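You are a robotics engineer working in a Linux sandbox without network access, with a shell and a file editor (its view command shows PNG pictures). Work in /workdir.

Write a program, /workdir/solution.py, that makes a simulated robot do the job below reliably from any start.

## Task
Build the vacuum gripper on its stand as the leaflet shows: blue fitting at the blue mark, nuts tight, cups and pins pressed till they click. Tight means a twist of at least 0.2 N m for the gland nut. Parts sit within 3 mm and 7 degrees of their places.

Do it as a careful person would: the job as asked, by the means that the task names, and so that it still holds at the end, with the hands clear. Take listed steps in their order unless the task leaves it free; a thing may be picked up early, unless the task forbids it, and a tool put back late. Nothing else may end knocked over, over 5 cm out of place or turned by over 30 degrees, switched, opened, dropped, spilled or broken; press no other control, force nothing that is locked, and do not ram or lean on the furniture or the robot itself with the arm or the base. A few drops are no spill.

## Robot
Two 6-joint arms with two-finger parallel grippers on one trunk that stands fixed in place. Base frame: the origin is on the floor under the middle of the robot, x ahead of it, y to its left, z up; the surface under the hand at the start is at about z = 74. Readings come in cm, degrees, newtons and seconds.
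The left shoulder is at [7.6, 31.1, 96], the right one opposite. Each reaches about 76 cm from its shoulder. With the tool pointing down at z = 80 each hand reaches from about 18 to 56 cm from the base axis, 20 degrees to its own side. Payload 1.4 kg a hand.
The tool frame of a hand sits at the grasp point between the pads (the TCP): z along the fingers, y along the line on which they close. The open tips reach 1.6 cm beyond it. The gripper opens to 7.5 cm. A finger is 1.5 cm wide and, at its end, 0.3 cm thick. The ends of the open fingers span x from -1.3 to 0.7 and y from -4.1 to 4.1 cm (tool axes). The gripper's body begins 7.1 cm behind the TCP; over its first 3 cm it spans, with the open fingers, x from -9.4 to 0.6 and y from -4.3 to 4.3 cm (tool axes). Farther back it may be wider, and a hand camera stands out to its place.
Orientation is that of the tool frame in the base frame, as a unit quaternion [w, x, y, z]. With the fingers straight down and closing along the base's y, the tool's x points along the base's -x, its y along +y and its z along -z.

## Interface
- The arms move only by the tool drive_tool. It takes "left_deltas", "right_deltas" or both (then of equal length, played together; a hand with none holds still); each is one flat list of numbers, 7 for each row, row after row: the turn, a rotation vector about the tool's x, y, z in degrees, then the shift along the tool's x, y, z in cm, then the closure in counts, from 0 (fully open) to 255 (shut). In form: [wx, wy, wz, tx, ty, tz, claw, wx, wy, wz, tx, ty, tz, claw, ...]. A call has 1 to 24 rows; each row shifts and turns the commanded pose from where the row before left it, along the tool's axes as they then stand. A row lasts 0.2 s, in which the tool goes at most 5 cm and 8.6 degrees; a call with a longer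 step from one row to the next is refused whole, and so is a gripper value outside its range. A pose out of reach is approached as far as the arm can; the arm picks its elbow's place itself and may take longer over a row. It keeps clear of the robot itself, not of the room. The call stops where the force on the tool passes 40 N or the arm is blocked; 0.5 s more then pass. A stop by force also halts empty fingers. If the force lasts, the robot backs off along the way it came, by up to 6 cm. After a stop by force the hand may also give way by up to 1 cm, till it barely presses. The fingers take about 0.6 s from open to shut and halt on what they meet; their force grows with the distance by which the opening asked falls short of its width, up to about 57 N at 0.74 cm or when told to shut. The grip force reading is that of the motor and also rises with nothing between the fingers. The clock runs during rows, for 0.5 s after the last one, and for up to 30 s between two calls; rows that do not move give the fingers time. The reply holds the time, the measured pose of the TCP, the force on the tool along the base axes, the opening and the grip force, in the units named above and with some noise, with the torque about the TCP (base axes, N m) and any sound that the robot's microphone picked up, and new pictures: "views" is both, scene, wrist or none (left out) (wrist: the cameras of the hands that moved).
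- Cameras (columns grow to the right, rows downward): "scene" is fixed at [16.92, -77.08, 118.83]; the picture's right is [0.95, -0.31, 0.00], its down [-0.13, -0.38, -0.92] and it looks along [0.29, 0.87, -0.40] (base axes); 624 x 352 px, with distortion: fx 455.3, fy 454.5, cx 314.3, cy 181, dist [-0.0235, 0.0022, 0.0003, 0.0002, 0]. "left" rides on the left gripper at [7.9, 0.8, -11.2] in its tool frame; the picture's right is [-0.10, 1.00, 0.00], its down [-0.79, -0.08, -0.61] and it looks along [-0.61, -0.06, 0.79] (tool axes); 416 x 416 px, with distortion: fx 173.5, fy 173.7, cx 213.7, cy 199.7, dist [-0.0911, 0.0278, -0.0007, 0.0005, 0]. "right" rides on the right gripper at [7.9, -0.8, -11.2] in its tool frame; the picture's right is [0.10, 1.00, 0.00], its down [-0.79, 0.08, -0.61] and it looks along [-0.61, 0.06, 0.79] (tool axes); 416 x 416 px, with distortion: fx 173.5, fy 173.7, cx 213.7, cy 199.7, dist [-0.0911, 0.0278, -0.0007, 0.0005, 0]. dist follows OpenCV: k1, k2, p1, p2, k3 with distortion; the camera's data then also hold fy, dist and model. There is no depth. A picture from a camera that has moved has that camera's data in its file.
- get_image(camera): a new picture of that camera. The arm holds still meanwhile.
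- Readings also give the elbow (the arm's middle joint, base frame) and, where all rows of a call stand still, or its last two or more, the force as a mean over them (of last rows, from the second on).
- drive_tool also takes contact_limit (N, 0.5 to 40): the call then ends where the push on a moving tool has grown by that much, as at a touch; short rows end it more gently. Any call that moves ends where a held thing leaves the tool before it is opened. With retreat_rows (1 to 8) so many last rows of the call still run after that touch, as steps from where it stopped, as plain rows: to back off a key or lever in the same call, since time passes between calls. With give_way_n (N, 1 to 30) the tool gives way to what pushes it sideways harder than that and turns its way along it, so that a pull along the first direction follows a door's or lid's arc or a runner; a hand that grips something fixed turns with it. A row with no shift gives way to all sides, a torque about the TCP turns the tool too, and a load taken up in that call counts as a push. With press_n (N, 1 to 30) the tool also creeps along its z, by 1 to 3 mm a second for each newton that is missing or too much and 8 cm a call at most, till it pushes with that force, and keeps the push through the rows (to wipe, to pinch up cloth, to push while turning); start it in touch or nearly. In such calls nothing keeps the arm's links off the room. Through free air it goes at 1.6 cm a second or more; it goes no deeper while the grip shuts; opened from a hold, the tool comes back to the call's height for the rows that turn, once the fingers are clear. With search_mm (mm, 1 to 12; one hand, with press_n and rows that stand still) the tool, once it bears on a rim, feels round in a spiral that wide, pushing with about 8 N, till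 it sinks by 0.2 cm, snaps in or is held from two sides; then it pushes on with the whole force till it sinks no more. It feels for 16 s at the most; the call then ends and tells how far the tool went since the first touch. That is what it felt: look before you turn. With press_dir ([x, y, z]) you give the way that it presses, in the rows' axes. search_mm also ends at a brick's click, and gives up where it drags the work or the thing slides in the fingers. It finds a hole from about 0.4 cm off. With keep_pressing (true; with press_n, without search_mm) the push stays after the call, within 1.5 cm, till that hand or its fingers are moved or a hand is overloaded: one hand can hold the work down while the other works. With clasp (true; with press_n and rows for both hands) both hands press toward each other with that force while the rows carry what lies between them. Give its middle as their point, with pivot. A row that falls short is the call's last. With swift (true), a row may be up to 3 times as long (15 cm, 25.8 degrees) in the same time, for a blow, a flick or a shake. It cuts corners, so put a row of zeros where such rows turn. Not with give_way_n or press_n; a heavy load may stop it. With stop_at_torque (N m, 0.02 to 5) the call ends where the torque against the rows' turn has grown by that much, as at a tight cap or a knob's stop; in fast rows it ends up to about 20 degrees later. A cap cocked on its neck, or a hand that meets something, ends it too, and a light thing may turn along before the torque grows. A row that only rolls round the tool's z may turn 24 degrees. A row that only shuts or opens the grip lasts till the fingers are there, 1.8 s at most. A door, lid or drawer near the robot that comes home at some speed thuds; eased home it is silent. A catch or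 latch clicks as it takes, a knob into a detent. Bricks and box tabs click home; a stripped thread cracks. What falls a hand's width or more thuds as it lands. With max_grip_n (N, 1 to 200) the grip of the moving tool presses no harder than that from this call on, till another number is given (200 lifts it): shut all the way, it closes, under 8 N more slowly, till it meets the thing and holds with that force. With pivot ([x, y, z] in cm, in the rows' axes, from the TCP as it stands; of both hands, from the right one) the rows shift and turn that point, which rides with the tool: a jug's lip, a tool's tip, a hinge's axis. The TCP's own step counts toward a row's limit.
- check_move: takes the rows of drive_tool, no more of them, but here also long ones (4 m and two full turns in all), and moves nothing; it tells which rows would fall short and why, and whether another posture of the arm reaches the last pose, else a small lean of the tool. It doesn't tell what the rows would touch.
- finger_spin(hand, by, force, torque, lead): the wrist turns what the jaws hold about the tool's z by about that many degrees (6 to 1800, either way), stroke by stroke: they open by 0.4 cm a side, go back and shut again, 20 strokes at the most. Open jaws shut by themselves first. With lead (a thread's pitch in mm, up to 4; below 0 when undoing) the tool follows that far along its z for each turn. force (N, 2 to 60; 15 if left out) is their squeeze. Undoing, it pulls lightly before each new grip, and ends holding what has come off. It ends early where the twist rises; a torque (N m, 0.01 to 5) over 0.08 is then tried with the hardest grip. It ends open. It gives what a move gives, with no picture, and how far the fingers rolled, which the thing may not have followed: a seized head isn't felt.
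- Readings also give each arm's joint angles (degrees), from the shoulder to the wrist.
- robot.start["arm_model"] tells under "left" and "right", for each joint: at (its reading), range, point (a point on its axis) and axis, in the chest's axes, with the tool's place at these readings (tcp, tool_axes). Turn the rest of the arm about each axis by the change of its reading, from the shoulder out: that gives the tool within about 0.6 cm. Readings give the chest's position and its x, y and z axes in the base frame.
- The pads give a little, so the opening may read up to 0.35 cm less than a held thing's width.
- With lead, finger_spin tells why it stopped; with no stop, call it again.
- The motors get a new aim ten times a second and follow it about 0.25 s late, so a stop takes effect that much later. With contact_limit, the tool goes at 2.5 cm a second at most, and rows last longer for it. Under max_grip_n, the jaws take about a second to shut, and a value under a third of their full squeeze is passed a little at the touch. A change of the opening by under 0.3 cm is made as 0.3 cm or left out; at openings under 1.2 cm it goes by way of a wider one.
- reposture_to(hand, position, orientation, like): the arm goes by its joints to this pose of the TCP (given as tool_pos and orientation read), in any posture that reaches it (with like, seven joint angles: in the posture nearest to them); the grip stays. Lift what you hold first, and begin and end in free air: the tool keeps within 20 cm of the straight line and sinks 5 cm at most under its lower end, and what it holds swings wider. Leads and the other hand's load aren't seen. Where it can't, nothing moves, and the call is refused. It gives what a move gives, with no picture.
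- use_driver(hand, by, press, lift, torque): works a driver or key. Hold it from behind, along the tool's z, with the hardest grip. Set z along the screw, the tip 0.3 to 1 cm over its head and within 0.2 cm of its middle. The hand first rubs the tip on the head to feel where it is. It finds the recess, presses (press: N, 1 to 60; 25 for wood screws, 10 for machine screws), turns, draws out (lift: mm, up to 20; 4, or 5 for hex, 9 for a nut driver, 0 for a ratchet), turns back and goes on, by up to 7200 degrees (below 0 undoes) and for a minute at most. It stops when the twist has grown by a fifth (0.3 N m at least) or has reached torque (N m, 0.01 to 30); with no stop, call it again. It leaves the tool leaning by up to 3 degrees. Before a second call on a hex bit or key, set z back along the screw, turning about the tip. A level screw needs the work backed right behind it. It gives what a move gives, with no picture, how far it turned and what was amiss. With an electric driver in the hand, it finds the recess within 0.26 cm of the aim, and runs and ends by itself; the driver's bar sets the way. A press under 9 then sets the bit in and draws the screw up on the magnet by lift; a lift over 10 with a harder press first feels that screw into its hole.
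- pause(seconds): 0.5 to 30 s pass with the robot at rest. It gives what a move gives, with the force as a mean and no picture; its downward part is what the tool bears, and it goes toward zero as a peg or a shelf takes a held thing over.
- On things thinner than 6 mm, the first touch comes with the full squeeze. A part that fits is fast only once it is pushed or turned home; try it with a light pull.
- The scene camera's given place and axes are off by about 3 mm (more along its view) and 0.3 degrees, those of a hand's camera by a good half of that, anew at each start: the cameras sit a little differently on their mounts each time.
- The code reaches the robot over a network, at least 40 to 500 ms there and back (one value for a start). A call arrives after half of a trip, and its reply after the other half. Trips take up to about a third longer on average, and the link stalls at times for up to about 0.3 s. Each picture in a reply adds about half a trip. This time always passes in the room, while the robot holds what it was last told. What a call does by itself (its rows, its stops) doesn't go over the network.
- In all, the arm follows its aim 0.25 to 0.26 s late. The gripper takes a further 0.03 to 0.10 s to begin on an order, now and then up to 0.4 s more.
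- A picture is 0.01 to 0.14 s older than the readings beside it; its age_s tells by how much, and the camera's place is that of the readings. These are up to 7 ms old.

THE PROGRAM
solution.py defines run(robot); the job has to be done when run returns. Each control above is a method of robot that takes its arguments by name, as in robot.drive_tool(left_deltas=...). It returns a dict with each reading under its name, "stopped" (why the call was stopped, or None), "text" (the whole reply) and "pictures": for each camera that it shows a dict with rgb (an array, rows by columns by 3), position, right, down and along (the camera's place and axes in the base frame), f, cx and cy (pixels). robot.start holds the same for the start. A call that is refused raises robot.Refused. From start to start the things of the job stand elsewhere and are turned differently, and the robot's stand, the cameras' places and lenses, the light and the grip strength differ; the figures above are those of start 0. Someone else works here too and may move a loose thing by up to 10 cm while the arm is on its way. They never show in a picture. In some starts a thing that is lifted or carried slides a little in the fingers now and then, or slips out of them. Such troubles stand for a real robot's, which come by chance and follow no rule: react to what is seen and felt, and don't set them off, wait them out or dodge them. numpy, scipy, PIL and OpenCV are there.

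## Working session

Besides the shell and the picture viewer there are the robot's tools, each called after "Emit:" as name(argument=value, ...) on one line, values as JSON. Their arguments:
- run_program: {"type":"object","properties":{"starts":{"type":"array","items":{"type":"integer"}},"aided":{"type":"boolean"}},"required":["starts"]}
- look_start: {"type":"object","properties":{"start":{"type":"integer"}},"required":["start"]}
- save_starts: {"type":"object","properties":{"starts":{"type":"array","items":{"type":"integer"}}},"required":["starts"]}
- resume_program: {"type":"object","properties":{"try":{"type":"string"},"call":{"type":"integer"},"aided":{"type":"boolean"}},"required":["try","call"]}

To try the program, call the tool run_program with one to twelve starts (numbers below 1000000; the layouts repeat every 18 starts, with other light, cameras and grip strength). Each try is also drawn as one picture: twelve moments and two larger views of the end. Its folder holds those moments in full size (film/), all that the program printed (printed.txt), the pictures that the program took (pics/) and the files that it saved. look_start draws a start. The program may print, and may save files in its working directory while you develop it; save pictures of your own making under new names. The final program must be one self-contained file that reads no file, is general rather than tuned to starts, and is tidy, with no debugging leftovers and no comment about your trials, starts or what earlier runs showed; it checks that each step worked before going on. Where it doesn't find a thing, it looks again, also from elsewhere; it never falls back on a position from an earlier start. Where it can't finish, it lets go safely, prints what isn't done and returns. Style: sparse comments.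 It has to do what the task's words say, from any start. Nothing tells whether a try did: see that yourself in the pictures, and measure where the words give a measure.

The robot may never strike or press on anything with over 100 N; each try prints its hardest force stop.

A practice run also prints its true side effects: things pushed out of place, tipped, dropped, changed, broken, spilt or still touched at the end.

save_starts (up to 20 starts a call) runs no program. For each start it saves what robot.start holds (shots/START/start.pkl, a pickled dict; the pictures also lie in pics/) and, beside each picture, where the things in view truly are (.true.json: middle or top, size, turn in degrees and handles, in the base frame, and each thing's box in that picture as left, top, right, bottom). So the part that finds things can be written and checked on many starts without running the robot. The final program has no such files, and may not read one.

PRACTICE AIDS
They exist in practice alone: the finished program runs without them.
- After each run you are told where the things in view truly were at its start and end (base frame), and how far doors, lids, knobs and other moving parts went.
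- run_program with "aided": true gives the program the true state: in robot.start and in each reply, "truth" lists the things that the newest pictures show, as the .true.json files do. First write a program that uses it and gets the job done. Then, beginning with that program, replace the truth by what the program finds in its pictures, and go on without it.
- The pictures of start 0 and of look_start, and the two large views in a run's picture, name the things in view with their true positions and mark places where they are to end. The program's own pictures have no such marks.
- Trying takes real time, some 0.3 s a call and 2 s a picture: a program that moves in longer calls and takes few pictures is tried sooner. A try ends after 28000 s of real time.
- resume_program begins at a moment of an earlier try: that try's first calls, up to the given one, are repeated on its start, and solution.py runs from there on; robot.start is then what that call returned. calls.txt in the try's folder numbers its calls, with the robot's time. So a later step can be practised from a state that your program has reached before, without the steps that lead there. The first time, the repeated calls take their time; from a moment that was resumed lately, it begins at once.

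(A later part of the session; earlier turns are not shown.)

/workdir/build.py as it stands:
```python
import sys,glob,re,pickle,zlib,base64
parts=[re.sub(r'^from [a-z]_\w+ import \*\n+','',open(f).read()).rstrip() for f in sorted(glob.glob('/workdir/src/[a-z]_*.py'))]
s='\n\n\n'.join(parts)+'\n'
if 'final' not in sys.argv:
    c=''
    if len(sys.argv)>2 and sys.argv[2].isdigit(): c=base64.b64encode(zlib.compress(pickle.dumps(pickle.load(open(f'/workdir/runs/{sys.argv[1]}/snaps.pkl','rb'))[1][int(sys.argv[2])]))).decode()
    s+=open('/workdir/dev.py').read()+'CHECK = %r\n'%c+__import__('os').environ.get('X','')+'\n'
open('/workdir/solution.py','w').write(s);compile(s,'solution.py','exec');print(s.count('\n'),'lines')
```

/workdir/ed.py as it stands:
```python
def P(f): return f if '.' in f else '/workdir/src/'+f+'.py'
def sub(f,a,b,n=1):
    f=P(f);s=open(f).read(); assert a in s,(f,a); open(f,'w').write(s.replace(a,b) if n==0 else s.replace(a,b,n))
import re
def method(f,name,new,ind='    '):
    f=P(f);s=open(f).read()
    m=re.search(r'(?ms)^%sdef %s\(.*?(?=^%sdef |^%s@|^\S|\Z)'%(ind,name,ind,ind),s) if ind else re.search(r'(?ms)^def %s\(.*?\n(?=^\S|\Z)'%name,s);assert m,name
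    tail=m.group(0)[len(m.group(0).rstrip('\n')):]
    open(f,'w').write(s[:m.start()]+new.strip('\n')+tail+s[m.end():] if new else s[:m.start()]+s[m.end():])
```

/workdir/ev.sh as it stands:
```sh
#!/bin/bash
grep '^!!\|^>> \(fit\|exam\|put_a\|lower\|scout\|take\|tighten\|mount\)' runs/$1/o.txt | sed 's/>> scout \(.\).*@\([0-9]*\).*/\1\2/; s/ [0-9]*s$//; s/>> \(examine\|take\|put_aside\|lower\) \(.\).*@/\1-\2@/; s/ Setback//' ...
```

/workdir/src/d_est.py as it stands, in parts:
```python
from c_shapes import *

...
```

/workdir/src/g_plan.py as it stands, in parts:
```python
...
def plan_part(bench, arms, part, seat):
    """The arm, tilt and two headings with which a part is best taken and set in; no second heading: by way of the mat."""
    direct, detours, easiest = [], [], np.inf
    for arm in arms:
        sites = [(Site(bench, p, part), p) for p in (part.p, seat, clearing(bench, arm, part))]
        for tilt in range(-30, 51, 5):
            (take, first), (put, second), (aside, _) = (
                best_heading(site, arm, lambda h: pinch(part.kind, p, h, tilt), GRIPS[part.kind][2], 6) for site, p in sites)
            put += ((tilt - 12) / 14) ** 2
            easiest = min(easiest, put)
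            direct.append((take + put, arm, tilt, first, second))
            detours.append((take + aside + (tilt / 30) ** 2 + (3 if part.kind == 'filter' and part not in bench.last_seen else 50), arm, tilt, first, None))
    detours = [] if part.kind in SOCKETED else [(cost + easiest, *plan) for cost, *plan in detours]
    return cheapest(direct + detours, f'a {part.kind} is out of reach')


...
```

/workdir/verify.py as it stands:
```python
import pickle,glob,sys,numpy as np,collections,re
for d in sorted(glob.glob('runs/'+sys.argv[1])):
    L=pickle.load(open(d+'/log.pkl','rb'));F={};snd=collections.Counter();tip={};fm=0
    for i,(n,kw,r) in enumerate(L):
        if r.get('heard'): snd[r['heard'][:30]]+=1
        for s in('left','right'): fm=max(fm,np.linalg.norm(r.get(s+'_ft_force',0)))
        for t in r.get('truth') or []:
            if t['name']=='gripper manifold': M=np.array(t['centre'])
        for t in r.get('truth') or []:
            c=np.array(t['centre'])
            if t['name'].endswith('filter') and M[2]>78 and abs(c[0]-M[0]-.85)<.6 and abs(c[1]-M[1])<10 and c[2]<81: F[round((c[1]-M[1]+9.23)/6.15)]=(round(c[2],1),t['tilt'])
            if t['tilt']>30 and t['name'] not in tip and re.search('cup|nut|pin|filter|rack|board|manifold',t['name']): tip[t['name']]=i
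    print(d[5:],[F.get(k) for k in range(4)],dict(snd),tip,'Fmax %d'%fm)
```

Emit:
run_program(starts=[2016,1130,1004,2008,2009,1003,1038,2014,2003,1007,2001,2007], aided=true)

```text
start 2016: the program ran to its end; ended at 1387 s after 624 calls; force stops 0; side effects: none; picture: runs/033_start2016/film.png
truly, at the start (base frame, cm): gripper manifold middle [31.5, 8.1, 75.5], turned 91.0 degrees; cup stem middle [55.2, 34.0, 77.3], turned -102.0 degrees; cup stem middle [54.3, 30.1, 77.3], turned -102.0 degrees; cup stem middle [53.5, 26.2, 77.3], turned -102.0 degrees; bronze filter middle [43.8, 24.2, 76.4], turned -102.0 degrees; cup stem middle [52.6, 22.3, 77.3], turned -102.0 degrees; gland nut middle [44.3, -16.4, 75.5], turned -104.0 degrees; suction cup middle [49.9, -17.8, 75.8], turned -104.0 degrees; gland nut middle [43.1, -21.0, 75.5], turned -104.0 degrees; suction cup middle [48.7, -22.5, 75.8], turned -104.0 degrees; gland nut middle [41.9, -25.7, 75.5], turned -104.0 degrees; suction cup middle [47.6, -27.1, 75.8], turned -104.0 degrees; gland nut middle [40.8, -30.3, 75.5], turned -104.0 degrees; centring pin middle [49.9, 31.0, 77.1], turned -102.0 degrees; centring pin middle [49.1, 27.1, 77.1], turned -102.0 degrees; red plug middle [29.0, 54.2, 74.6], turned 177.0 degrees
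truly, at the end (base frame, cm): gripper manifold middle [46.0, 2.5, 78.1], turned -90.0 degrees; cup stem middle [46.8, 11.7, 81.1], turned -116.0 degrees; cup stem middle [46.8, 5.5, 81.1], turned -127.0 degrees; cup stem middle [46.8, -0.6, 81.1], turned -124.0 degrees; cup stem middle [46.9, -6.7, 81.1], turned -145.0 degrees; gland nut middle [46.8, 11.7, 79.7], turned -93.0 degrees; suction cup middle [46.8, 11.7, 84.0], turned -73.0 degrees; gland nut middle [46.8, 5.6, 79.7], turned -98.0 degrees; suction cup middle [46.8, 5.5, 84.0], turned -84.0 degrees; gland nut middle [46.8, -0.6, 79.7], turned -100.0 degrees; suction cup middle [46.8, -0.6, 84.0], turned -85.0 degrees; gland nut middle [46.8, -6.7, 79.7], turned -101.0 degrees; suction cup middle [46.9, -6.7, 84.0], turned -85.0 degrees; centring pin middle [46.9, 8.6, 79.9], turned -103.0 degrees; centring pin middle [46.9, -3.7, 79.9], turned -101.0 degrees; red plug middle [29.0, 54.2, 74.6], turned 177.0 degrees
The vacuum gripper is built.

start 1130: the program ran to its end; ended at 1474 s after 760 calls; force stops 0; side effects: none; picture: runs/033_start1130/film.png
truly, at the start (base frame, cm): gripper manifold middle [41.5, 14.5, 75.5], turned 129.0 degrees; bronze filter middle [48.6, 39.4, 76.4], turned -54.0 degrees; cup stem middle [55.8, 44.7, 77.3], turned -54.0 degrees; cup stem middle [58.2, 41.5, 77.3], turned -54.0 degrees; cup stem middle [60.5, 38.3, 77.3], turned -54.0 degrees; cup stem middle [62.9, 35.0, 77.3], turned -54.0 degrees; gland nut middle [41.5, -11.2, 75.5], turned -101.0 degrees; suction cup middle [47.2, -12.3, 75.8], turned -101.0 degrees; gland nut middle [40.5, -15.9, 75.5], turned -101.0 degrees; suction cup middle [46.2, -17.0, 75.8], turned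 -101.0 degrees; gland nut middle [39.6, -20.6, 75.5], turned -101.0 degrees; suction cup middle [45.3, -21.7, 75.8], turned -101.0 degrees; gland nut middle [38.6, -25.3, 75.5], turned -101.0 degrees; suction cup middle [44.3, -26.4, 75.8], turned -101.0 degrees; centring pin middle [54.6, 38.8, 77.1], turned -54.0 degrees; centring pin middle [56.9, 35.6, 77.1], turned -54.0 degrees
truly, at the end (base frame, cm): gripper manifold middle [56.0, 7.5, 78.1], turned -90.0 degrees; cup stem middle [56.8, 16.8, 81.1], turned -76.0 degrees; cup stem middle [56.8, 10.6, 81.1], turned -76.0 degrees; cup stem middle [56.9, 4.5, 81.1], turned -77.0 degrees; cup stem middle [56.8, -1.7, 81.1], turned -77.0 degrees; gland nut middle [56.8, 16.7, 79.7], turned -98.0 degrees; suction cup middle [56.8, 16.8, 84.0], turned -69.0 degrees; gland nut middle [56.8, 10.6, 79.7], turned -86.0 degrees; suction cup middle [56.8, 10.6, 84.0], turned -60.0 degrees; gland nut middle [56.8, 4.4, 79.7], turned -86.0 degrees; suction cup middle [56.9, 4.5, 84.0], turned -58.0 degrees; gland nut middle [56.9, -1.7, 79.7], turned -90.0 degrees; suction cup middle [56.8, -1.7, 84.0], turned -85.0 degrees; centring pin middle [56.8, 13.7, 79.9], turned -62.0 degrees; centring pin middle [56.8, 1.4, 79.9], turned -65.0 degrees; white plug middle [35.3, 60.4, 74.6], turned 177.0 degrees
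The vacuum gripper is built.

start 1004: the program ran to its end; ended at 1560 s after 788 calls; force stops 0; side effects: none; picture: runs/033_start1004/film.png
truly, at the start (base frame, cm): gripper manifold middle [41.5, 14.5, 75.5], turned 129.0 degrees; cup stem middle [55.8, 44.7, 77.3], turned -54.0 degrees; cup stem middle [58.2, 41.5, 77.3], turned -54.0 degrees; cup stem middle [60.5, 38.3, 77.3], turned -54.0 degrees; cup stem middle [62.9, 35.0, 77.3], turned -54.0 degrees; gland nut middle [41.5, -11.2, 75.5], turned -101.0 degrees; suction cup middle [47.2, -12.3, 75.8], turned -101.0 degrees; gland nut middle [40.5, -15.9, 75.5], turned -101.0 degrees; suction cup middle [46.2, -17.0, 75.8], turned -101.0 degrees; gland nut middle [39.6, -20.6, 75.5], turned -101.0 degrees; suction cup middle [45.3, -21.7, 75.8], turned -101.0 degrees; gland nut middle [38.6, -25.3, 75.5], turned -101.0 degrees; suction cup middle [44.3, -26.4, 75.8], turned -101.0 degrees; centring pin middle [54.6, 38.8, 77.1], turned -54.0 degrees; centring pin middle [56.9, 35.6, 77.1], turned -54.0 degrees; white plug middle [35.3, 60.4, 74.6], turned 177.0 degrees
truly, at the end (base frame, cm): gripper manifold middle [56.0, 7.5, 78.1], turned -90.0 degrees; cup stem middle [56.9, 16.8, 81.1], turned -79.0 degrees; cup stem middle [56.8, 10.6, 81.1], turned -79.0 degrees; cup stem middle [56.8, 4.5, 81.1], turned -82.0 degrees; cup stem middle [56.8, -1.7, 81.1], turned -79.0 degrees; gland nut middle [56.8, 16.8, 79.7], turned -111.0 degrees; suction cup middle [56.9, 16.8, 84.0], turned -70.0 degrees; gland nut middle [56.8, 10.6, 79.7], turned -100.0 degrees; suction cup middle [56.8, 10.6, 84.0], turned -59.0 degrees; gland nut middle [56.8, 4.5, 79.7], turned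 -86.0 degrees; suction cup middle [56.8, 4.5, 84.0], turned -66.0 degrees; gland nut middle [56.9, -1.7, 79.7], turned -90.0 degrees; suction cup middle [56.8, -1.7, 84.0], turned -72.0 degrees; centring pin middle [56.8, 13.7, 79.9], turned -65.0 degrees; centring pin middle [56.8, 1.4, 79.9], turned -54.0 degrees; white plug middle [35.3, 60.4, 74.6], turned 177.0 degrees
The vacuum gripper is built.

start 2008: the program ran to its end; ended at 1672 s after 681 calls; force stops 0; side effects: none; picture: runs/033_start2008/film.png
truly, at the start (base frame, cm): gripper manifold middle [59.4, 11.3, 75.5], turned -87.0 degrees; bronze filter middle [30.5, 25.1, 76.4], turned -54.0 degrees; cup stem middle [37.8, 30.4, 77.3], turned -54.0 degrees; bronze filter middle [32.9, 21.9, 76.4], turned -54.0 degrees; cup stem middle [40.2, 27.2, 77.3], turned -54.0 degrees; bronze filter middle [35.2, 18.6, 76.4], turned -54.0 degrees; cup stem middle [42.5, 23.9, 77.3], turned -54.0 degrees; bronze filter middle [37.6, 15.4, 76.4], turned -54.0 degrees; cup stem middle [44.9, 20.7, 77.3], turned -54.0 degrees; gland nut middle [34.1, -13.2, 75.5], turned -69.0 degrees; suction cup middle [39.5, -11.1, 75.8], turned -69.0 degrees; gland nut middle [35.9, -17.7, 75.5], turned -69.0 degrees; suction cup middle [41.3, -15.5, 75.8], turned -69.0 degrees; gland nut middle [37.7, -22.1, 75.5], turned -69.0 degrees; suction cup middle [43.0, -20.0, 75.8], turned -69.0 degrees; gland nut middle [39.4, -26.6, 75.5], turned -69.0 degrees
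truly, at the end (base frame, cm): gripper manifold middle [51.0, 2.5, 78.1], turned -90.0 degrees; cup stem middle [51.8, 11.7, 81.1], turned -61.0 degrees; cup stem middle [51.8, 5.5, 81.1], turned -76.0 degrees; cup stem middle [51.8, -0.6, 81.1], turned -81.0 degrees; cup stem middle [51.9, -6.7, 81.1], turned -80.0 degrees; gland nut middle [51.8, 11.7, 79.7], turned -55.0 degrees; suction cup middle [51.8, 11.7, 84.0], turned -50.0 degrees; gland nut middle [51.8, 5.6, 79.7], turned -174.0 degrees; suction cup middle [51.8, 5.5, 84.0], turned -48.0 degrees; gland nut middle [51.8, -0.6, 79.7], turned -64.0 degrees; suction cup middle [51.8, -0.6, 84.0], turned -59.0 degrees; gland nut middle [51.8, -6.7, 79.7], turned -65.0 degrees; suction cup middle [51.9, -6.7, 84.0], turned -49.0 degrees; centring pin middle [51.8, 8.6, 79.9], turned -53.0 degrees; centring pin middle [51.8, -3.7, 79.9], turned -66.0 degrees; white plug middle [30.3, 55.4, 74.6], turned 177.0 degrees
The vacuum gripper is built.

start 2009: the program ran to its end; ended at 1480 s after 639 calls; force stops 0; side effects: none; picture: runs/033_start2009/film.png
truly, at the start (base frame, cm): gripper manifold middle [29.3, 17.0, 75.5], turned -70.0 degrees; bronze filter middle [49.4, 28.5, 76.4], turned -119.0 degrees; cup stem middle [57.3, 24.1, 77.3], turned -119.0 degrees; bronze filter middle [47.5, 25.0, 76.4], turned -119.0 degrees; cup stem middle [55.4, 20.6, 77.3], turned -119.0 degrees; bronze filter middle [45.6, 21.5, 76.4], turned -119.0 degrees; cup stem middle [53.4, 17.1, 77.3], turned -119.0 degrees; bronze filter middle [43.6, 18.0, 76.4], turned -119.0 degrees; cup stem middle [51.5, 13.6, 77.3], turned -119.0 degrees; gland nut middle [32.2, -20.0, 75.5],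 turned -71.0 degrees; suction cup middle [37.7, -18.1, 75.8], turned -71.0 degrees; gland nut middle [33.7, -24.5, 75.5], turned -71.0 degrees; suction cup middle [39.2, -22.6, 75.8], turned -71.0 degrees; gland nut middle [35.3, -29.0, 75.5], turned -71.0 degrees; suction cup middle [40.8, -27.2, 75.8], turned -71.0 degrees; gland nut middle [36.8, -33.6, 75.5], turned -71.0 degrees
truly, at the end (base frame, cm): gripper manifold middle [46.0, -2.4, 78.1], turned -90.0 degrees; cup stem middle [46.9, 6.7, 81.1], turned -122.0 degrees; cup stem middle [46.9, 0.7, 81.1], turned -125.0 degrees; cup stem middle [46.9, -5.5, 81.1], turned -140.0 degrees; cup stem middle [46.9, -11.7, 81.1], turned -148.0 degrees; gland nut middle [46.8, 6.8, 79.7], turned -105.0 degrees; suction cup middle [46.9, 6.8, 84.0], turned -51.0 degrees; gland nut middle [46.8, 0.6, 79.7], turned -81.0 degrees; suction cup middle [46.9, 0.7, 84.0], turned -62.0 degrees; gland nut middle [46.8, -5.5, 79.7], turned -68.0 degrees; suction cup middle [46.9, -5.5, 84.0], turned -52.0 degrees; gland nut middle [46.8, -11.7, 79.7], turned -78.0 degrees; suction cup middle [46.9, -11.7, 84.0], turned -62.0 degrees; centring pin middle [46.9, 3.7, 80.0], turned -108.0 degrees; centring pin middle [46.8, -8.6, 79.9], turned -109.0 degrees; cup board middle [37.2, -25.8, 74.7], turned -72.0 degrees
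The vacuum gripper is built.

start 1003: the program ran to its end; ended at 1645 s after 713 calls; force stops 0; side effects: none; picture: runs/033_start1003/film.png
truly, at the start (base frame, cm): gripper manifold middle [29.5, -1.2, 75.5], turned 90.0 degrees; bronze filter middle [21.2, 33.6, 76.4], turned -85.0 degrees; cup stem middle [30.2, 34.3, 77.3], turned -85.0 degrees; bronze filter middle [21.6, 29.6, 76.4], turned -85.0 degrees; cup stem middle [30.5, 30.3, 77.3], turned -85.0 degrees; bronze filter middle [21.9, 25.6, 76.4], turned -85.0 degrees; cup stem middle [30.9, 26.4, 77.3], turned -85.0 degrees; bronze filter middle [22.3, 21.6, 76.4], turned -85.0 degrees; cup stem middle [31.2, 22.4, 77.3], turned -85.0 degrees; gland nut middle [37.3, -18.1, 75.5], turned -69.0 degrees; suction cup middle [42.7, -16.0, 75.8], turned -69.0 degrees; gland nut middle [39.0, -22.5, 75.5], turned -69.0 degrees; suction cup middle [44.4, -20.5, 75.8], turned -69.0 degrees; gland nut middle [40.7, -27.0, 75.5], turned -69.0 degrees; suction cup middle [46.1, -25.0, 75.8], turned -69.0 degrees; gland nut middle [42.4, -31.5, 75.5], turned -69.0 degrees
truly, at the end (base frame, cm): gripper manifold middle [41.0, 2.5, 78.1], turned -90.0 degrees; cup stem middle [41.9, 11.7, 81.1], turned -129.0 degrees; cup stem middle [41.8, 5.5, 81.1], turned -146.0 degrees; cup stem middle [41.8, -0.5, 81.1], turned -80.0 degrees; cup stem middle [41.8, -6.7, 81.1], turned -81.0 degrees; gland nut middle [41.8, 11.7, 79.7], turned -68.0 degrees; suction cup middle [41.9, 11.7, 84.0], turned -39.0 degrees; gland nut middle [41.8, 5.6, 79.7], turned -66.0 degrees; suction cup middle [41.8, 5.5, 84.0], turned -46.0 degrees; gland nut middle [41.8, -0.6, 79.7], turned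 -65.0 degrees; suction cup middle [41.8, -0.5, 84.0], turned -50.0 degrees; gland nut middle [41.8, -6.7, 79.7], turned -66.0 degrees; suction cup middle [41.8, -6.7, 84.0], turned -50.0 degrees; centring pin middle [41.8, 8.7, 79.9], turned -154.0 degrees; centring pin middle [41.8, -3.6, 79.9], turned -13.0 degrees; red plug middle [24.0, 54.2, 74.6], turned 177.0 degrees
The vacuum gripper is built.

start 1038: the program ran to its end; ended at 1547 s after 681 calls; force stops 0; side effects: none; picture: runs/033_start1038/film.png
truly, at the start (base frame, cm): gripper manifold middle [37.0, -5.0, 75.6], turned 69.0 degrees; bronze filter middle [43.9, 31.9, 76.4], turned -93.0 degrees; cup stem middle [52.8, 31.4, 77.3], turned -93.0 degrees; bronze filter middle [43.6, 27.9, 76.4], turned -93.0 degrees; cup stem middle [52.6, 27.4, 77.3], turned -93.0 degrees; bronze filter middle [43.4, 23.9, 76.4], turned -93.0 degrees; cup stem middle [52.4, 23.4, 77.3], turned -93.0 degrees; bronze filter middle [43.2, 19.9, 76.4], turned -93.0 degrees; cup stem middle [52.2, 19.4, 77.3], turned -93.0 degrees; gland nut middle [39.1, -21.1, 75.5], turned -112.0 degrees; suction cup middle [44.5, -23.3, 75.8], turned -112.0 degrees; gland nut middle [37.3, -25.6, 75.5], turned -112.0 degrees; suction cup middle [42.7, -27.7, 75.8], turned -112.0 degrees; gland nut middle [35.5, -30.0, 75.5], turned -112.0 degrees; suction cup middle [40.9, -32.2, 75.8], turned -112.0 degrees; gland nut middle [33.8, -34.5, 75.5], turned -112.0 degrees
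truly, at the end (base frame, cm): gripper manifold middle [46.0, -2.4, 78.1], turned -90.0 degrees; cup stem middle [46.9, 6.7, 81.1], turned -124.0 degrees; cup stem middle [46.8, 0.6, 81.1], turned -111.0 degrees; cup stem middle [46.8, -5.5, 81.1], turned -125.0 degrees; cup stem middle [46.9, -11.7, 81.1], turned -126.0 degrees; gland nut middle [46.8, 6.8, 79.7], turned -97.0 degrees; suction cup middle [46.9, 6.7, 84.0], turned -92.0 degrees; gland nut middle [46.8, 0.6, 79.7], turned -106.0 degrees; suction cup middle [46.8, 0.6, 84.0], turned -92.0 degrees; gland nut middle [46.8, -11.7, 79.7], turned -118.0 degrees; suction cup middle [46.8, -5.5, 84.0], turned -92.0 degrees; gland nut middle [46.8, -5.5, 79.7], turned -110.0 degrees; suction cup middle [46.9, -11.7, 84.0], turned -93.0 degrees; centring pin middle [46.9, 3.7, 79.9], turned -93.0 degrees; centring pin middle [46.9, -8.6, 79.9], turned -103.0 degrees; red plug middle [29.0, 49.2, 74.6], turned 177.0 degrees
The vacuum gripper is built.

start 2014: the program ran to its end; ended at 1658 s after 643 calls; force stops 0; side effects: none; picture: runs/033_start2014/film.png
truly, at the start (base frame, cm): gripper manifold middle [40.9, 8.8, 75.5], turned -101.0 degrees; bronze filter middle [43.7, 45.3, 76.4], turned -74.0 degrees; cup stem middle [52.4, 47.8, 77.3], turned -74.0 degrees; bronze filter middle [44.8, 41.4, 76.4], turned -74.0 degrees; cup stem middle [53.5, 44.0, 77.3], turned -74.0 degrees; bronze filter middle [46.0, 37.6, 76.4], turned -74.0 degrees; cup stem middle [54.6, 40.1, 77.3], turned -74.0 degrees; bronze filter middle [47.1, 33.8, 76.4], turned -74.0 degrees; cup stem middle [55.7, 36.3, 77.3], turned -74.0 degrees; gland nut middle [36.3, -9.1, 75.5], turned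 -85.0 degrees; suction cup middle [42.0, -8.6, 75.8], turned -85.0 degrees; gland nut middle [36.7, -13.9, 75.5], turned -85.0 degrees; suction cup middle [42.4, -13.4, 75.8], turned -85.0 degrees; gland nut middle [37.1, -18.6, 75.5], turned -85.0 degrees; suction cup middle [42.9, -18.1, 75.8], turned -85.0 degrees; gland nut middle [37.5, -23.4, 75.5], turned -85.0 degrees
truly, at the end (base frame, cm): gripper manifold middle [51.0, 12.5, 78.1], turned -90.0 degrees; cup stem middle [51.9, 21.7, 81.1], turned -94.0 degrees; cup stem middle [51.9, 15.5, 81.1], turned -94.0 degrees; cup stem middle [51.9, 9.4, 81.1], turned -98.0 degrees; cup stem middle [51.8, 3.3, 81.1], turned -102.0 degrees; gland nut middle [51.8, 21.7, 79.7], turned -84.0 degrees; suction cup middle [51.9, 21.8, 84.0], turned -53.0 degrees; gland nut middle [51.8, 15.6, 79.7], turned -71.0 degrees; suction cup middle [51.9, 15.5, 84.0], turned -56.0 degrees; gland nut middle [51.8, 9.4, 79.7], turned -60.0 degrees; suction cup middle [51.9, 9.4, 84.0], turned -45.0 degrees; gland nut middle [51.8, 3.3, 79.7], turned -84.0 degrees; suction cup middle [51.8, 3.3, 84.0], turned -66.0 degrees; centring pin middle [51.8, 18.6, 79.9], turned -83.0 degrees; centring pin middle [51.9, 6.4, 80.0], turned -85.0 degrees; stem rack middle [49.7, 40.7, 74.9], turned -74.0 degrees
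The vacuum gripper is built.

start 2003: the program ran to its end; ended at 1500 s after 629 calls; force stops 0; side effects: none; picture: runs/033_start2003/film.png
truly, at the start (base frame, cm): gripper manifold middle [25.1, 4.5, 75.5], turned -60.0 degrees; bronze filter middle [34.2, 40.3, 76.4], turned -109.0 degrees; cup stem middle [42.7, 37.4, 77.3], turned -109.0 degrees; bronze filter middle [32.9, 36.5, 76.4], turned -109.0 degrees; cup stem middle [41.4, 33.6, 77.3], turned -109.0 degrees; bronze filter middle [31.6, 32.7, 76.4], turned -109.0 degrees; cup stem middle [40.1, 29.8, 77.3], turned -109.0 degrees; bronze filter middle [30.3, 28.9, 76.4], turned -109.0 degrees; cup stem middle [38.8, 26.0, 77.3], turned -109.0 degrees; gland nut middle [36.7, -18.3, 75.5], turned -76.0 degrees; suction cup middle [42.4, -16.9, 75.8], turned -76.0 degrees; gland nut middle [37.9, -22.9, 75.5], turned -76.0 degrees; suction cup middle [43.5, -21.6, 75.8], turned -76.0 degrees; gland nut middle [39.0, -27.6, 75.5], turned -76.0 degrees; suction cup middle [44.6, -26.2, 75.8], turned -76.0 degrees; gland nut middle [40.1, -32.2, 75.5], turned -76.0 degrees
truly, at the end (base frame, cm): gripper manifold middle [41.0, 2.6, 78.1], turned -90.0 degrees; cup stem middle [41.8, 11.8, 81.1], turned -119.0 degrees; cup stem middle [41.8, 5.6, 81.1], turned -131.0 degrees; cup stem middle [41.8, -0.5, 81.1], turned -124.0 degrees; cup stem middle [41.8, -6.6, 81.1], turned -147.0 degrees; gland nut middle [41.8, -6.7, 79.7], turned -85.0 degrees; suction cup middle [41.9, 11.8, 84.0], turned -47.0 degrees; gland nut middle [41.8, 11.8, 79.7], turned -53.0 degrees; suction cup middle [41.8, 5.6, 84.0], turned -47.0 degrees; gland nut middle [41.8, 5.6, 79.7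], turned -64.0 degrees; suction cup middle [41.8, -0.5, 84.0], turned -55.0 degrees; gland nut middle [41.8, -0.5, 79.7], turned -75.0 degrees; suction cup middle [41.8, -6.6, 84.0], turned -64.0 degrees; centring pin middle [41.8, 8.7, 79.9], turned -107.0 degrees; centring pin middle [41.8, -3.6, 79.9], turned -109.0 degrees; stem rack middle [36.5, 33.1, 74.9], turned -109.0 degrees
The vacuum gripper is built.

start 1007: the program ran to its end; ended at 1408 s after 621 calls; force stops 0; side effects: none; picture: runs/033_start1007/film.png
truly, at the start (base frame, cm): gripper manifold middle [26.2, -1.6, 75.5], turned 46.0 degrees; bronze filter middle [38.7, 24.8, 76.4], turned -89.0 degrees; cup stem middle [47.7, 25.0, 77.3], turned -89.0 degrees; bronze filter middle [38.8, 20.8, 76.4], turned -89.0 degrees; cup stem middle [47.8, 21.0, 77.3], turned -89.0 degrees; bronze filter middle [38.9, 16.8, 76.4], turned -89.0 degrees; cup stem middle [47.9, 17.0, 77.3], turned -89.0 degrees; bronze filter middle [39.0, 12.8, 76.4], turned -89.0 degrees; cup stem middle [48.0, 13.0, 77.3], turned -89.0 degrees; gland nut middle [34.6, -26.2, 75.5], turned -108.0 degrees; suction cup middle [40.1, -28.0, 75.8], turned -108.0 degrees; gland nut middle [33.1, -30.8, 75.5], turned -108.0 degrees; suction cup middle [38.6, -32.6, 75.8], turned -108.0 degrees; gland nut middle [31.6, -35.4, 75.5], turned -108.0 degrees; suction cup middle [37.1, -37.2, 75.8], turned -108.0 degrees; gland nut middle [30.1, -39.9, 75.5], turned -108.0 degrees
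truly, at the end (base frame, cm): gripper manifold middle [41.0, -7.5, 78.1], turned -90.0 degrees; cup stem middle [41.9, 1.7, 81.1], turned -108.0 degrees; cup stem middle [41.8, -4.4, 81.1], turned -116.0 degrees; cup stem middle [41.9, -10.5, 81.1], turned -122.0 degrees; cup stem middle [41.9, -16.7, 81.1], turned -123.0 degrees; gland nut middle [41.9, 1.7, 79.7], turned -107.0 degrees; suction cup middle [41.9, 1.7, 84.0], turned -79.0 degrees; gland nut middle [41.8, -4.4, 79.7], turned -107.0 degrees; suction cup middle [41.8, -4.4, 84.0], turned -95.0 degrees; gland nut middle [41.8, -10.6, 79.7], turned -106.0 degrees; suction cup middle [41.9, -10.5, 84.0], turned -79.0 degrees; gland nut middle [41.8, -16.7, 79.7], turned -74.0 degrees; suction cup middle [41.9, -16.7, 84.0], turned -89.0 degrees; centring pin middle [41.9, -1.3, 79.9], turned -78.0 degrees; centring pin middle [41.8, -13.6, 79.9], turned -126.0 degrees; cup board middle [35.0, -33.9, 74.7], turned -108.0 degrees
The vacuum gripper is built.

start 2001: the program ran to its end; ended at 1489 s after 662 calls; force stops 0; side effects: none; picture: runs/033_start2001/film.png
truly, at the start (base frame, cm): gripper manifold middle [32.0, 3.7, 75.5], turned 48.0 degrees; bronze filter middle [37.5, 32.1, 76.4], turned -105.0 degrees; cup stem middle [46.2, 29.7, 77.3], turned -105.0 degrees; bronze filter middle [36.5, 28.2, 76.4], turned -105.0 degrees; cup stem middle [45.1, 25.9, 77.3], turned -105.0 degrees; bronze filter middle [35.4, 24.3, 76.4], turned -105.0 degrees; cup stem middle [44.1, 22.0, 77.3], turned -105.0 degrees; bronze filter middle [34.4, 20.5, 76.4], turned -105.0 degrees; cup stem middle [43.1, 18.1, 77.3], turned -105.0 degrees; gland nut middle [51.7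, -23.0, 75.5], turned -94.0 degrees; suction cup middle [57.5, -23.4, 75.8], turned -94.0 degrees; gland nut middle [51.4, -27.8, 75.5], turned -94.0 degrees; suction cup middle [57.1, -28.2, 75.8], turned -94.0 degrees; gland nut middle [51.0, -32.6, 75.5], turned -94.0 degrees; suction cup middle [56.8, -33.0, 75.8], turned -94.0 degrees; gland nut middle [50.6, -37.3, 75.5], turned -94.0 degrees
truly, at the end (base frame, cm): gripper manifold middle [46.0, -2.5, 78.1], turned -90.0 degrees; cup stem middle [46.8, 6.7, 81.1], turned -127.0 degrees; cup stem middle [46.9, 0.6, 81.1], turned -127.0 degrees; cup stem middle [46.8, -5.6, 81.1], turned -123.0 degrees; cup stem middle [46.9, -11.7, 81.1], turned -135.0 degrees; gland nut middle [46.8, 6.7, 79.7], turned -79.0 degrees; suction cup middle [46.8, 6.7, 84.0], turned -65.0 degrees; gland nut middle [46.8, 0.6, 79.7], turned -89.0 degrees; suction cup middle [46.9, 0.6, 84.0], turned -74.0 degrees; gland nut middle [46.9, -11.7, 79.7], turned -91.0 degrees; suction cup middle [46.8, -5.5, 84.0], turned -76.0 degrees; gland nut middle [46.9, -5.6, 79.7], turned -80.0 degrees; suction cup middle [46.9, -11.7, 84.0], turned -82.0 degrees; centring pin middle [46.9, 3.6, 79.9], turned -105.0 degrees; centring pin middle [46.9, -8.6, 79.9], turned -104.0 degrees; stem rack middle [40.3, 25.1, 74.9], turned -105.0 degrees
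The vacuum gripper is built.

start 2007: the program ran to its end; ended at 1458 s after 616 calls; force stops 0; side effects: none; picture: runs/033_start2007/film.png
truly, at the start (base frame, cm): gripper manifold middle [31.3, 8.5, 75.5], turned -59.0 degrees; bronze filter middle [33.9, 42.5, 76.4], turned -123.0 degrees; cup stem middle [41.5, 37.6, 77.3], turned -123.0 degrees; bronze filter middle [31.7, 39.1, 76.4], turned -123.0 degrees; cup stem middle [39.3, 34.2, 77.3], turned -123.0 degrees; bronze filter middle [29.5, 35.8, 76.4], turned -123.0 degrees; cup stem middle [37.1, 30.9, 77.3], turned -123.0 degrees; bronze filter middle [27.4, 32.4, 76.4], turned -123.0 degrees; cup stem middle [34.9, 27.5, 77.3], turned -123.0 degrees; gland nut middle [28.0, -15.0, 75.5], turned -58.0 degrees; suction cup middle [32.9, -11.9, 75.8], turned -58.0 degrees; gland nut middle [30.5, -19.1, 75.5], turned -58.0 degrees; suction cup middle [35.5, -16.0, 75.8], turned -58.0 degrees; gland nut middle [33.1, -23.1, 75.5], turned -58.0 degrees; suction cup middle [38.0, -20.1, 75.8], turned -58.0 degrees; gland nut middle [35.6, -27.2, 75.5], turned -58.0 degrees
truly, at the end (base frame, cm): gripper manifold middle [46.0, 7.5, 78.1], turned -90.0 degrees; cup stem middle [46.9, 16.8, 81.1], turned -123.0 degrees; cup stem middle [46.8, 10.6, 81.1], turned -146.0 degrees; cup stem middle [46.8, 4.5, 81.1], turned -143.0 degrees; cup stem middle [46.9, -1.7, 81.1], turned -141.0 degrees; gland nut middle [46.8, 16.7, 79.7], turned -12.0 degrees; suction cup middle [46.9, 16.8, 84.0], turned -26.0 degrees; gland nut middle [46.8, 10.6, 79.7], turned -25.0 degrees; suction cup middle [46.8, 10.6, 84.0], turned -28.0 degrees; gland nut middle [46.8, 4.4, 79.7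], turned -145.0 degrees; suction cup middle [46.8, 4.5, 84.0], turned -42.0 degrees; gland nut middle [46.9, -1.7, 79.7], turned -56.0 degrees; suction cup middle [46.9, -1.7, 84.0], turned -39.0 degrees; centring pin middle [46.8, 13.7, 79.9], turned -122.0 degrees; centring pin middle [46.8, 1.4, 79.9], turned -84.0 degrees; stem rack middle [34.5, 35.0, 74.9], turned -123.0 degrees
The vacuum gripper is built.
```

```bash
cd /workdir; OMP_NUM_THREADS=1 python verify.py '029*' | sed 's/np.float64//g'; for r in runs/029_*; do echo == $r; ./ev.sh ${r#runs/} '!!' 300 | head -8; done
```

```text
== runs/029_*grep: runs/029_*/o.txt: No such file or directory
```

```bash
cd /workdir; mkdir -p old/src_033; cp src/*.py old/src_033/; OMP_NUM_THREADS=1 python verify.py '033*' | sed 's/np.float64//g'; for r in runs/033_*; do echo == $r; ./ev.sh ${r#runs/} '!!' 330 | head -8; done; grep -o "{'the[^}]*}" runs/033*/o.txt runs/028*/o.txt; df -h /workdir | tail -1
```

```text
033_start1003 [((77.8), 0), ((77.8), 0), ((77.8), 0), ((77.8), 0)] {'snap': 6} {} Fmax 13
033_start1004 [((77.8), 0), ((77.8), 0), ((77.8), 0), ((77.8), 0)] {'snap': 6} {} Fmax 16
033_start1007 [((77.8), 0), ((77.8), 0), ((77.8), 0), ((77.8), 0)] {'snap': 6} {} Fmax 15
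033_start1038 [((77.8), 0), ((77.8), 0), ((77.8), 0), ((77.8), 0)] {'snap': 6} {} Fmax 18
033_start1130 [((77.8), 0), ((77.8), 0), ((77.8), 0), ((77.8), 0)] {'snap': 6} {} Fmax 15
033_start2001 [((77.8), 0), ((77.8), 0), ((77.8), 0), ((77.8), 0)] {'snap': 6} {} Fmax 16
033_start2003 [((77.8), 0), ((77.8), 0), ((77.8), 0), ((77.8), 0)] {'snap': 6} {} Fmax 15
033_start2007 [((77.8), 0), ((77.8), 0), ((77.8), 0), ((77.8), 0)] {'snap': 6} {} Fmax 13
033_start2008 [((77.8), 0), ((77.8), 0), ((77.8), 0), ((77.8), 0)] {'snap': 6} {} Fmax 15
033_start2009 [((77.8), 0), ((77.8), 0), ((77.8), 0), ((77.8), 0)] {'snap': 6} {} Fmax 15
033_start2014 [((77.8), 0), ((77.8), 0), ((77.8), 0), ((77.8), 0)] {'snap': 6} {} Fmax 15
033_start2016 [((77.8), 0), ((77.8), 0), ((77.8), 0), ((77.8), 0)] {'snap': 6} {} Fmax 15
== runs/033_start1003
fit filter -9.23 @29 take-l@29 put_aside-l@36 lower-l@37 !! fit a filter needs another grasp @46 
fit filter -9.23 @47 l47 examine-f@48 l48 l49 !! found filter [28.2 11.9 74.6] [-.00 .00 1.00] @50 ~[-.3 .4 .0]y-84 t0 take-l@50 
fit filter -3.08 @66 take-l@66 put_aside-l@72 lower-l@73 !! fit a filter needs another grasp @82 
fit filter -3.08 @83 l83 examine-f@84 l84 l85 !! found filter [28.2 11.8 74.6] [-.00 .00 1.00] @86 ~[-.3 .4 .0]y-74 t0 take-l@86 
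fit filter 3.08 @102 take-l@102 put_aside-l@108 lower-l@109 !! fit a filter needs another grasp @118 
fit filter 3.08 @119 l119 examine-f@120 l120 l121 !! found filter [28.0 12.0 74.6] [-.00 .00 1.00] @122 ~[-.4 .5 .0]y-83 t0 take-l@122 
fit filter 9.23 @139 take-l@139 put_aside-l@146 lower-l@147 !! fit a filter needs another grasp @156 
fit filter 9.23 @157 l157 examine-f@158 l158 l159 !! found filter [28.1 11.9 74.6] [.00 .00 1.00] @160 ~[-.3 .5 .0]y-63 t0 take-r@160 
== runs/033_start1004
== runs/033_start1007
fit filter 3.08 @58 take-l@58 !! take a filter is gone @59 
fit filter 3.08 @60 l60 examine-f@61 l61 l62 !! found filter [42.5 22.3 76.4] [-.00 -.00 1.00] @63 ~[-.5 -.7 .0]y-32 t0 take-r@63 
== runs/033_start1038
fit filter 9.23 @89 take-l@89 put_aside-l@96 lower-l@97 !! fit a filter needs another grasp @106 
fit filter 9.23 @107 l107 examine-f@108 l108 l109 !! found filter [34.1 14.0 74.6] [-.00 .00 1.00] @110 ~[-.1 .1 .0]y-93 t0 take-r@110 
fit nut 3.08 @363 take-r@363 !! take a nut is gone @365 
fit nut 3.08 @366 r366 examine-n@367 r367 r368 !! found nut [38.5 -26.5 75.5] [-.00 -.00 1.00] @369 ~[-.1 .1 .0]y-111 t0 take-r@369 
== runs/033_start1130
== runs/033_start2001
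fit filter 9.23 @73 take-l@73 put_aside-l@80 lower-l@81 !! fit a filter needs another grasp @90 
fit filter 9.23 @91 l91 examine-f@92 l92 l93 !! found filter [32.3 9.8 74.6] [.00 .00 1.00] @94 ~[-.7 .2 .0]y-104 t0 take-r@94 
fit nut 3.08 @346 take-r@346 !! take a nut slipped out of the fingers @353 
fit nut 3.08 @356 r356 examine-n@357 r357 r358 !! found nut [50.1 -33.0 75.5] [-.00 .00 1.00] @360 ~[-.9 .6 .0]y-82 t0 take-r@360 
== runs/033_start2003
fit nut -9.23 @151 take-r@151 !! fit a nut slipped out of the fingers @160 
fit nut -9.23 @163 r163 examine-n@164 r164 r165 !! found nut [37.4 -18.1 75.5] [.00 -.00 1.00] @166 ~[.3 -.2 .0]y-80 t0 take-r@166 
== runs/033_start2007
fit nut 9.23 @398 take-r@398 !! take a nut is gone @400 
fit nut 9.23 @401 r401 examine-n@402 r402 r403 !! found nut [33.9 -23.7 75.5] [.00 -.00 1.00] @404 ~[.5 1.8 .0]y-58 t0 take-r@404 
== runs/033_start2008
== runs/033_start2009
fit filter 9.23 @72 take-l@72 put_aside-l@78 lower-l@79 !! fit a filter needs another grasp @89 
fit filter 9.23 @90 l90 examine-f@91 l91 l92 !! found filter [32.2 13.9 74.6] [-.00 .00 1.00] @93 ~[-.1 .5 .0]y-117 t0 take-r@93 
== runs/033_start2014
== runs/033_start2016
fit filter 9.23 @74 take-l@74 !! take a filter is gone @75 
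fit filter 9.23 @76 l76 examine-f@77 l77 l78 !! found filter [47.0 32.3 76.4] [-.00 .00 1.00] @79 ~[-.4 .2 .0]y-123 t0 take-l@79 
/dev/vda        252G   13G   69G  16% /
```

```bash
cd /workdir; python build.py final; sed -n 1,135p solution.py; grep -n "open(\|pickle\|truth\|import \|print(" solution.py; python -m pyflakes solution.py 2>&1 | head; awk 'length>140' solution.py | cut -c1-200; sed -n '/^PORTS/,/^LEVEL/p' solution.py | head -90
```

```text
1697 lines
from collections import defaultdict
from contextlib import suppress
from functools import cache, cached_property
from itertools import product
from types import SimpleNamespace

import cv2
import numpy as np
from scipy.linalg import block_diag
from scipy.ndimage import binary_closing, binary_dilation, binary_fill_holes, binary_opening, gaussian_filter1d
from scipy.spatial import ConvexHull
from scipy.spatial.transform import Rotation

DOWN = np.diag([-1.0, 1.0, -1.0])
UP = np.array([0.0, 0.0, 1.0])


def rot(v):
    return cv2.Rodrigues(np.radians(np.asarray(v, float)))[0]


def rotvec(R):
    return np.degrees(Rotation.from_matrix(R).as_rotvec())


def rz(a):
    return rot([0, 0, a])


def unit(v):
    return v / np.maximum(np.linalg.norm(v, axis=-1, keepdims=True), 1e-12)


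def adjoint(p, R):
    """Turns a twist (cm, degrees) in the frame (p, R) into one about the base origin."""
    A = np.zeros((6, 6))
    A[:3, :3] = A[3:, 3:] = R
    A[:3, 3:] = np.radians([[0, -p[2], p[1]], [p[2], 0, -p[0]], [-p[1], p[0], 0]] @ R)
    return A


def compose(a, b):
    return a[0] + a[1] @ b[0], a[1] @ b[1]


def invert(a):
    return -a[1].T @ a[0], a[1].T


def nudge(twist):
    return twist[:3], rot(twist[3:])


def aim(heading, tilt):
    return rz(heading) @ rot([0, -tilt, 0]) @ DOWN


class Kinematics:
    JOINTS = [0, 1, 3, 4, 5, 6]

    def __init__(self, start, side):
        m = start['arm_model'][side]
        origin, axes = np.array(start['chest position']), np.array(start['chest axes']).T
        self.at = np.array(m['at'])[self.JOINTS]
        self.range = np.array(m['range'])[self.JOINTS]
        self.point = np.array(m['point'])[self.JOINTS] @ axes.T + origin
        self.axis = unit(np.array(m['axis'])[self.JOINTS] @ axes.T)
        self.tcp = axes @ np.array(m['tcp']) + origin
        self.tool = Rotation.from_matrix(axes @ np.array(m['tool_axes']).T).as_matrix()
        P, A = self.point, self.axis
        self.base = P[0, :2]
        self.shoulder = np.linalg.norm(P[1, :2] - self.base), P[1, 2]
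        wrist = P[4] + A[4] * ((P[5] - P[4]) @ A[4])
        self.links = [np.linalg.norm(v) for v in (P[2] - P[1], P[3] - P[2], wrist - P[3])]
        self.offset = self.tool.T @ (self.tcp - wrist)
        mirror = np.sign(A[0, 2])
        self.sign = np.array([mirror, 1, 1, 1, mirror, mirror])
        self.zero = np.zeros(6)
        self.zero = self.at - self.inverse(self.tcp, self.tool)

    def chain(self, q):
        R, t, points, axes = np.eye(3), np.zeros(3), [], []
        for p, a, d in zip(self.point, self.axis, q - self.at):
            points.append(R @ p + t)
            axes.append(R @ a)
            R = R @ rot(a * d)
            t = points[-1] - R @ p
        return R @ self.tcp + t, R @ self.tool, np.array(points), np.array(axes)

    def forward(self, q):
        return self.chain(q)[:2]

    def inverse(self, p, R):
        a, b, c = self.links
        wrist = p - R @ self.offset
        yaw = np.arctan2(*(wrist[:2] - self.base)[::-1])
        out = np.array([np.cos(yaw), np.sin(yaw), 0.0])
        side = np.array([-out[1], out[0], 0.0])
        z = R[:, 2]
        pitch = np.arctan2(z @ out, z[2]) % (2 * np.pi)
        r = (wrist[:2] - self.base) @ out[:2] - c * np.sin(pitch) - self.shoulder[0]
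        h = wrist[2] - c * np.cos(pitch) - self.shoulder[1]
        cos = (r * r + h * h - a * a - b * b) / (2 * a * b)
        if abs(cos) > 1:
            return None
        elbow = np.arccos(cos)
        upper = np.arctan2(r, h) - np.arctan2(b * np.sin(elbow), a + b * cos)
        hinge = np.cos(pitch) * out - np.sin(pitch) * UP
        roll = np.arctan2(-hinge @ R[:, 1], hinge @ R[:, 0])
        raw = [yaw, upper, elbow, pitch - upper - elbow, -np.arcsin(z @ side), roll]
        return self.zero + self.sign * np.degrees(raw)

    def margin(self, q):
        """Degrees left to the joints' limits, the stretched elbow, and the hand camera's touch of the upper arm."""
        if q is None:
            return -99.0
        margin = min((q - self.range[:, 0]).min(), (self.range[:, 1] - q).min(), q[2] - self.zero[2])
        if q[2] > 105:
            p, R, points, _ = self.chain(q)
            limb = np.vstack([np.linspace(points[0] - 6 * UP, points[1], 5), np.linspace(points[1], points[2], 10)])
            gap = np.linalg.norm(np.maximum(np.abs((limb - p) @ R - [5.5, 0, -12.2]) - [5.5, 2.6, 2.4], 0), axis=1).min()
            margin = min(margin, 4 * (gap - 4.8))
        return margin


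def read_pose(reply, side):
    w, x, y, z = reply[side + '_orientation']
    return np.array(reply[side + '_tool_pos'], float), Rotation.from_quat([x, y, z, w]).as_matrix()


TABLE = 74.0
COLOURS = {
    'mat': (108, 140, 178), 'white': (205, 212, 222), 'alu': (180, 196, 216), 'bar': (50, 56, 70),
    'hole': (8, 8, 10), 'chrome': (185, 192, 205), 'bronze': (165, 110, 60), 'pin': (175, 155, 45),
    'brass': (165, 140, 45), 'red': (175, 55, 45), 'blue': (40, 85, 190), 'hand': (40, 42, 48), 'mirror': (0, 0, 0)}
1:from collections import defaultdict
2:from contextlib import suppress
3:from functools import cache, cached_property
4:from itertools import product
5:from types import SimpleNamespace
7:import cv2
8:import numpy as np
9:from scipy.linalg import block_diag
10:from scipy.ndimage import binary_closing, binary_dilation, binary_fill_holes, binary_opening, gaussian_filter1d
11:from scipy.spatial import ConvexHull
12:from scipy.spatial.transform import Rotation
1074:    def open(self, width):
1523:        arm.open(opening)
1608:            arm.open(3.8)
1658:                    arm.open(arm.tool.width + 1.2)
1684:                    print(f'Gave up at {x:+.0f} cm along the manifold: {reason}.')
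1688:            print(f'The manifold is not on the stand: {reason}.')
1693:        print('Not done: ' + ', '.join(left) + '.' if left else 'The vacuum gripper is built.')
python3.13: No module named pyflakes
    'stem': turned('mirror', (0, 0.42), (1.1, 0.42), (1.1, 0.7), (1.3, 0.7), (1.3, 0.42), (4.3, 0.42), (4.3, 0.28), (5.3, 0.28), weight=0.5),
            detours.append((take + aside + (tilt / 30) ** 2 + (3 if part.kind == 'filter' and part not in bench.last_seen else 50), arm, tilt, first, None))
PORTS = (-9.23, -3.08, 3.08, 9.23)
PIN_HOLES = (-6.155, 6.155)
BED, BAR_TOP, PORT_TOP = 2.57, 2.02, 3.0


def stand_solids():
    solids = [box(-12.96, 12.96, -3.95, 3.95, 0, 0.75, 'alu', 1, 1, 0), box(8.5, 12.54, -3.76, -2.56, 0.75, 0.77, 'blue'),
              box(-15.17, 15.17, -1.16, 1.16, 0, 0.38, 'alu', 0.7, 1, 0)]
    for k in (1, -1):
        solids += [box(k * 6.04, k * 12.18, -2.37, 2.37, 0.75, BED, 'alu', 0.5, 0.6, 0),
                   box(k * 11.27, k * 12.1, -1.18, 1.18, BED, 3.3, 'white', 0.3, 0.5, 0)]
        solids += [box(k * 6.3, k * 8.52, j * 1.56, j * 2.34, BED, 3.3, 'white', 0.3, 0.5, 0) for j in (1, -1)]
    return solids


def manifold_solids():
    solids = [box(-11.2, 11.2, -1.5, 1.5, 0, BAR_TOP, 'bar', 1, 0.3, 0.05), box(9.2, 10.4, -3.2, -2.1, 0.4, 1.6, 'blue', 0),
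              box(9.2, 10.4, -2.1, -1.5, 0.4, 1.6, 'chrome', 0)]
    for x in PORTS:
        solids += [Cone(BAR_TOP, PORT_TOP, 0.715, 0.715, 'chrome', 0.7, x), Cone(PORT_TOP, PORT_TOP + 0.002, 0.54, 0.54, 'hole', 1, x)]
    return solids + [Cone(BAR_TOP, BAR_TOP + 0.002, 0.36, 0.36, 'hole', 1, x) for x in PIN_HOLES]


def turned(material, *profile, weight=1.0):
    return [Cone(z0, z1, r0, r1, material, weight) for (z0, r0), (z1, r1) in zip(profile, profile[1:]) if z1 > z0]


def finger_solids(sign, width):
    levels = [(1.6, -0.7, 0.28), (-1.1, -2.68, 0.745), (-4, -4.39, 1.95), (-5.2, -9.4, 2.4), (-7.1, -9.4, 2.4)]
    rings = [[(x, sign * (width / 2 + y), z) for x, y in ((0.6, 0), (0.6, t), (back, 0), (back, t / 2))] for z, back, t in levels]
    return [Hull(a + b, 'hand', float(i < 2)) for i, (a, b) in enumerate(zip(rings, rings[1:]))]


def hand_solids(width):
    palm = [box(-9.4, 0.6, -4.3, 4.3, -10.1, -6, 'hand', 0), Cone(-22, -10, 3, 3, 'hand', 0, -4.4)]
    return finger_solids(1, width) + finger_solids(-1, width) + palm


@cache
def surface(solid):
    if isinstance(solid, Cone):
        s, a = np.meshgrid(np.linspace(0, 1, int(solid.length / 0.4) + 2), np.radians(np.arange(0, 360, 30)))
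        r = solid.r0 + (solid.r1 - solid.r0) * s
        return solid.foot + np.stack([r * np.cos(a), r * np.sin(a), s * solid.length], -1).reshape(-1, 3)
    low, high = solid.points.min(0), solid.points.max(0)
    axes = [np.linspace(a, b, int((b - a) / 0.7) + 2) for a, b in zip(low[:2], high[:2])]
    return np.stack(np.meshgrid(*axes, high[2]), -1).reshape(-1, 3)


@cache
def hand_hulls(width):
    bulk = [box(-10, 1.4, -4.8, 4.8, -20, -5.6, 'hand'), box(-10, -4, -width / 2 - 2, width / 2 + 2, -6, -3.6, 'hand'),
            box(0, 10.9, -2.6, 2.6, -14.5, -9.8, 'hand')]
    return finger_solids(1, width)[:3] + finger_solids(-1, width)[:3] + bulk


SOLIDS = {
    'stand': stand_solids(),
    'manifold': manifold_solids(),
    'rack': [box(-8, 8, -6.49, 6.49, 0, 1.8, 'white', 1, 0.5, 0.05)],
    'board': [box(-9.49, 9.49, -5.49, 5.49, 0, 0.8, 'white', 1, 0.5, 0.05)],
    'filter': turned('bronze', (0, 0.455), (1.2, 0.455)),
    'stem': turned('mirror', (0, 0.42), (1.1, 0.42), (1.1, 0.7), (1.3, 0.7), (1.3, 0.42), (4.3, 0.42), (4.3, 0.28), (5.3, 0.28), weight=0.5),
    'nut': turned('brass', (0, 1.3), (1.4, 1.3)) + [Cone(1.4, 1.402, 0.44, 0.44, 'hole', 0.3), Cone(-0.002, 0, 0.78, 0.78, 'hole', 0.3)],
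    'cup': turned('red', (0, 0.62), (1.24, 0.62), (1.38, 0.73), (1.6, 0.55), (2.0, 0.79)),
    'pin': turned('pin', (0, 0.3), (1.2, 0.3), (1.2, 0.575), (3.63, 0.575), (4.85, 0.23))}

SLOTS = {
    'rack': [('filter', x, -4.5, 1.8) for x in (-6, -2, 2, 6)] + [('stem', x, 4.5, 0.7) for x in (-6, -2, 2, 6)]
    + [('pin', x, 0, 0.6) for x in (-2, 2)],
    'board': [(kind, x, y, 0.8) for kind, y in (('nut', -2.8), ('cup', 3.0)) for x in (-7.2, -2.4, 2.4, 7.2)]}

# How a loose part can rest: the lean of its axis and the height of its foot.
RESTS = {'filter': [(0, 0), (90, 0.455)], 'stem': [(95, 0.8)], 'nut': [(0, 0), (180, 1.4), (90, 1.3)],
         'cup': [(0, 0), (180, 2.0), (85, 0.62)], 'pin': [(90, 0.575)]}
SOCKETED = ('stem', 'pin')
LENGTHS = {'filter': 1.2, 'stem': 5.3, 'nut': 1.4, 'cup': 2.0, 'pin': 5.0}


LEVEL = np.zeros(3), np.eye(3)
```

```bash
cd /workdir; python - <<'E'
from ed import *
sub('g_plan',"""    direct, detours, easiest = [], [], np.inf
""","""    direct, detours, easiest = [], [], np.inf
    bother = 3 if part.kind == 'filter' and part not in bench.last_seen else 50
""")
sub('g_plan',"(3 if part.kind == 'filter' and part not in bench.last_seen else 50), arm","bother, arm")
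sub('c_shapes',"(4.3, 0.28), (5.3, 0.28), weight=0.5),","(4.3, 0.28), (5.3, 0.28),\n                   weight=0.5),")
E
python build.py
```

```text
1795 lines
```

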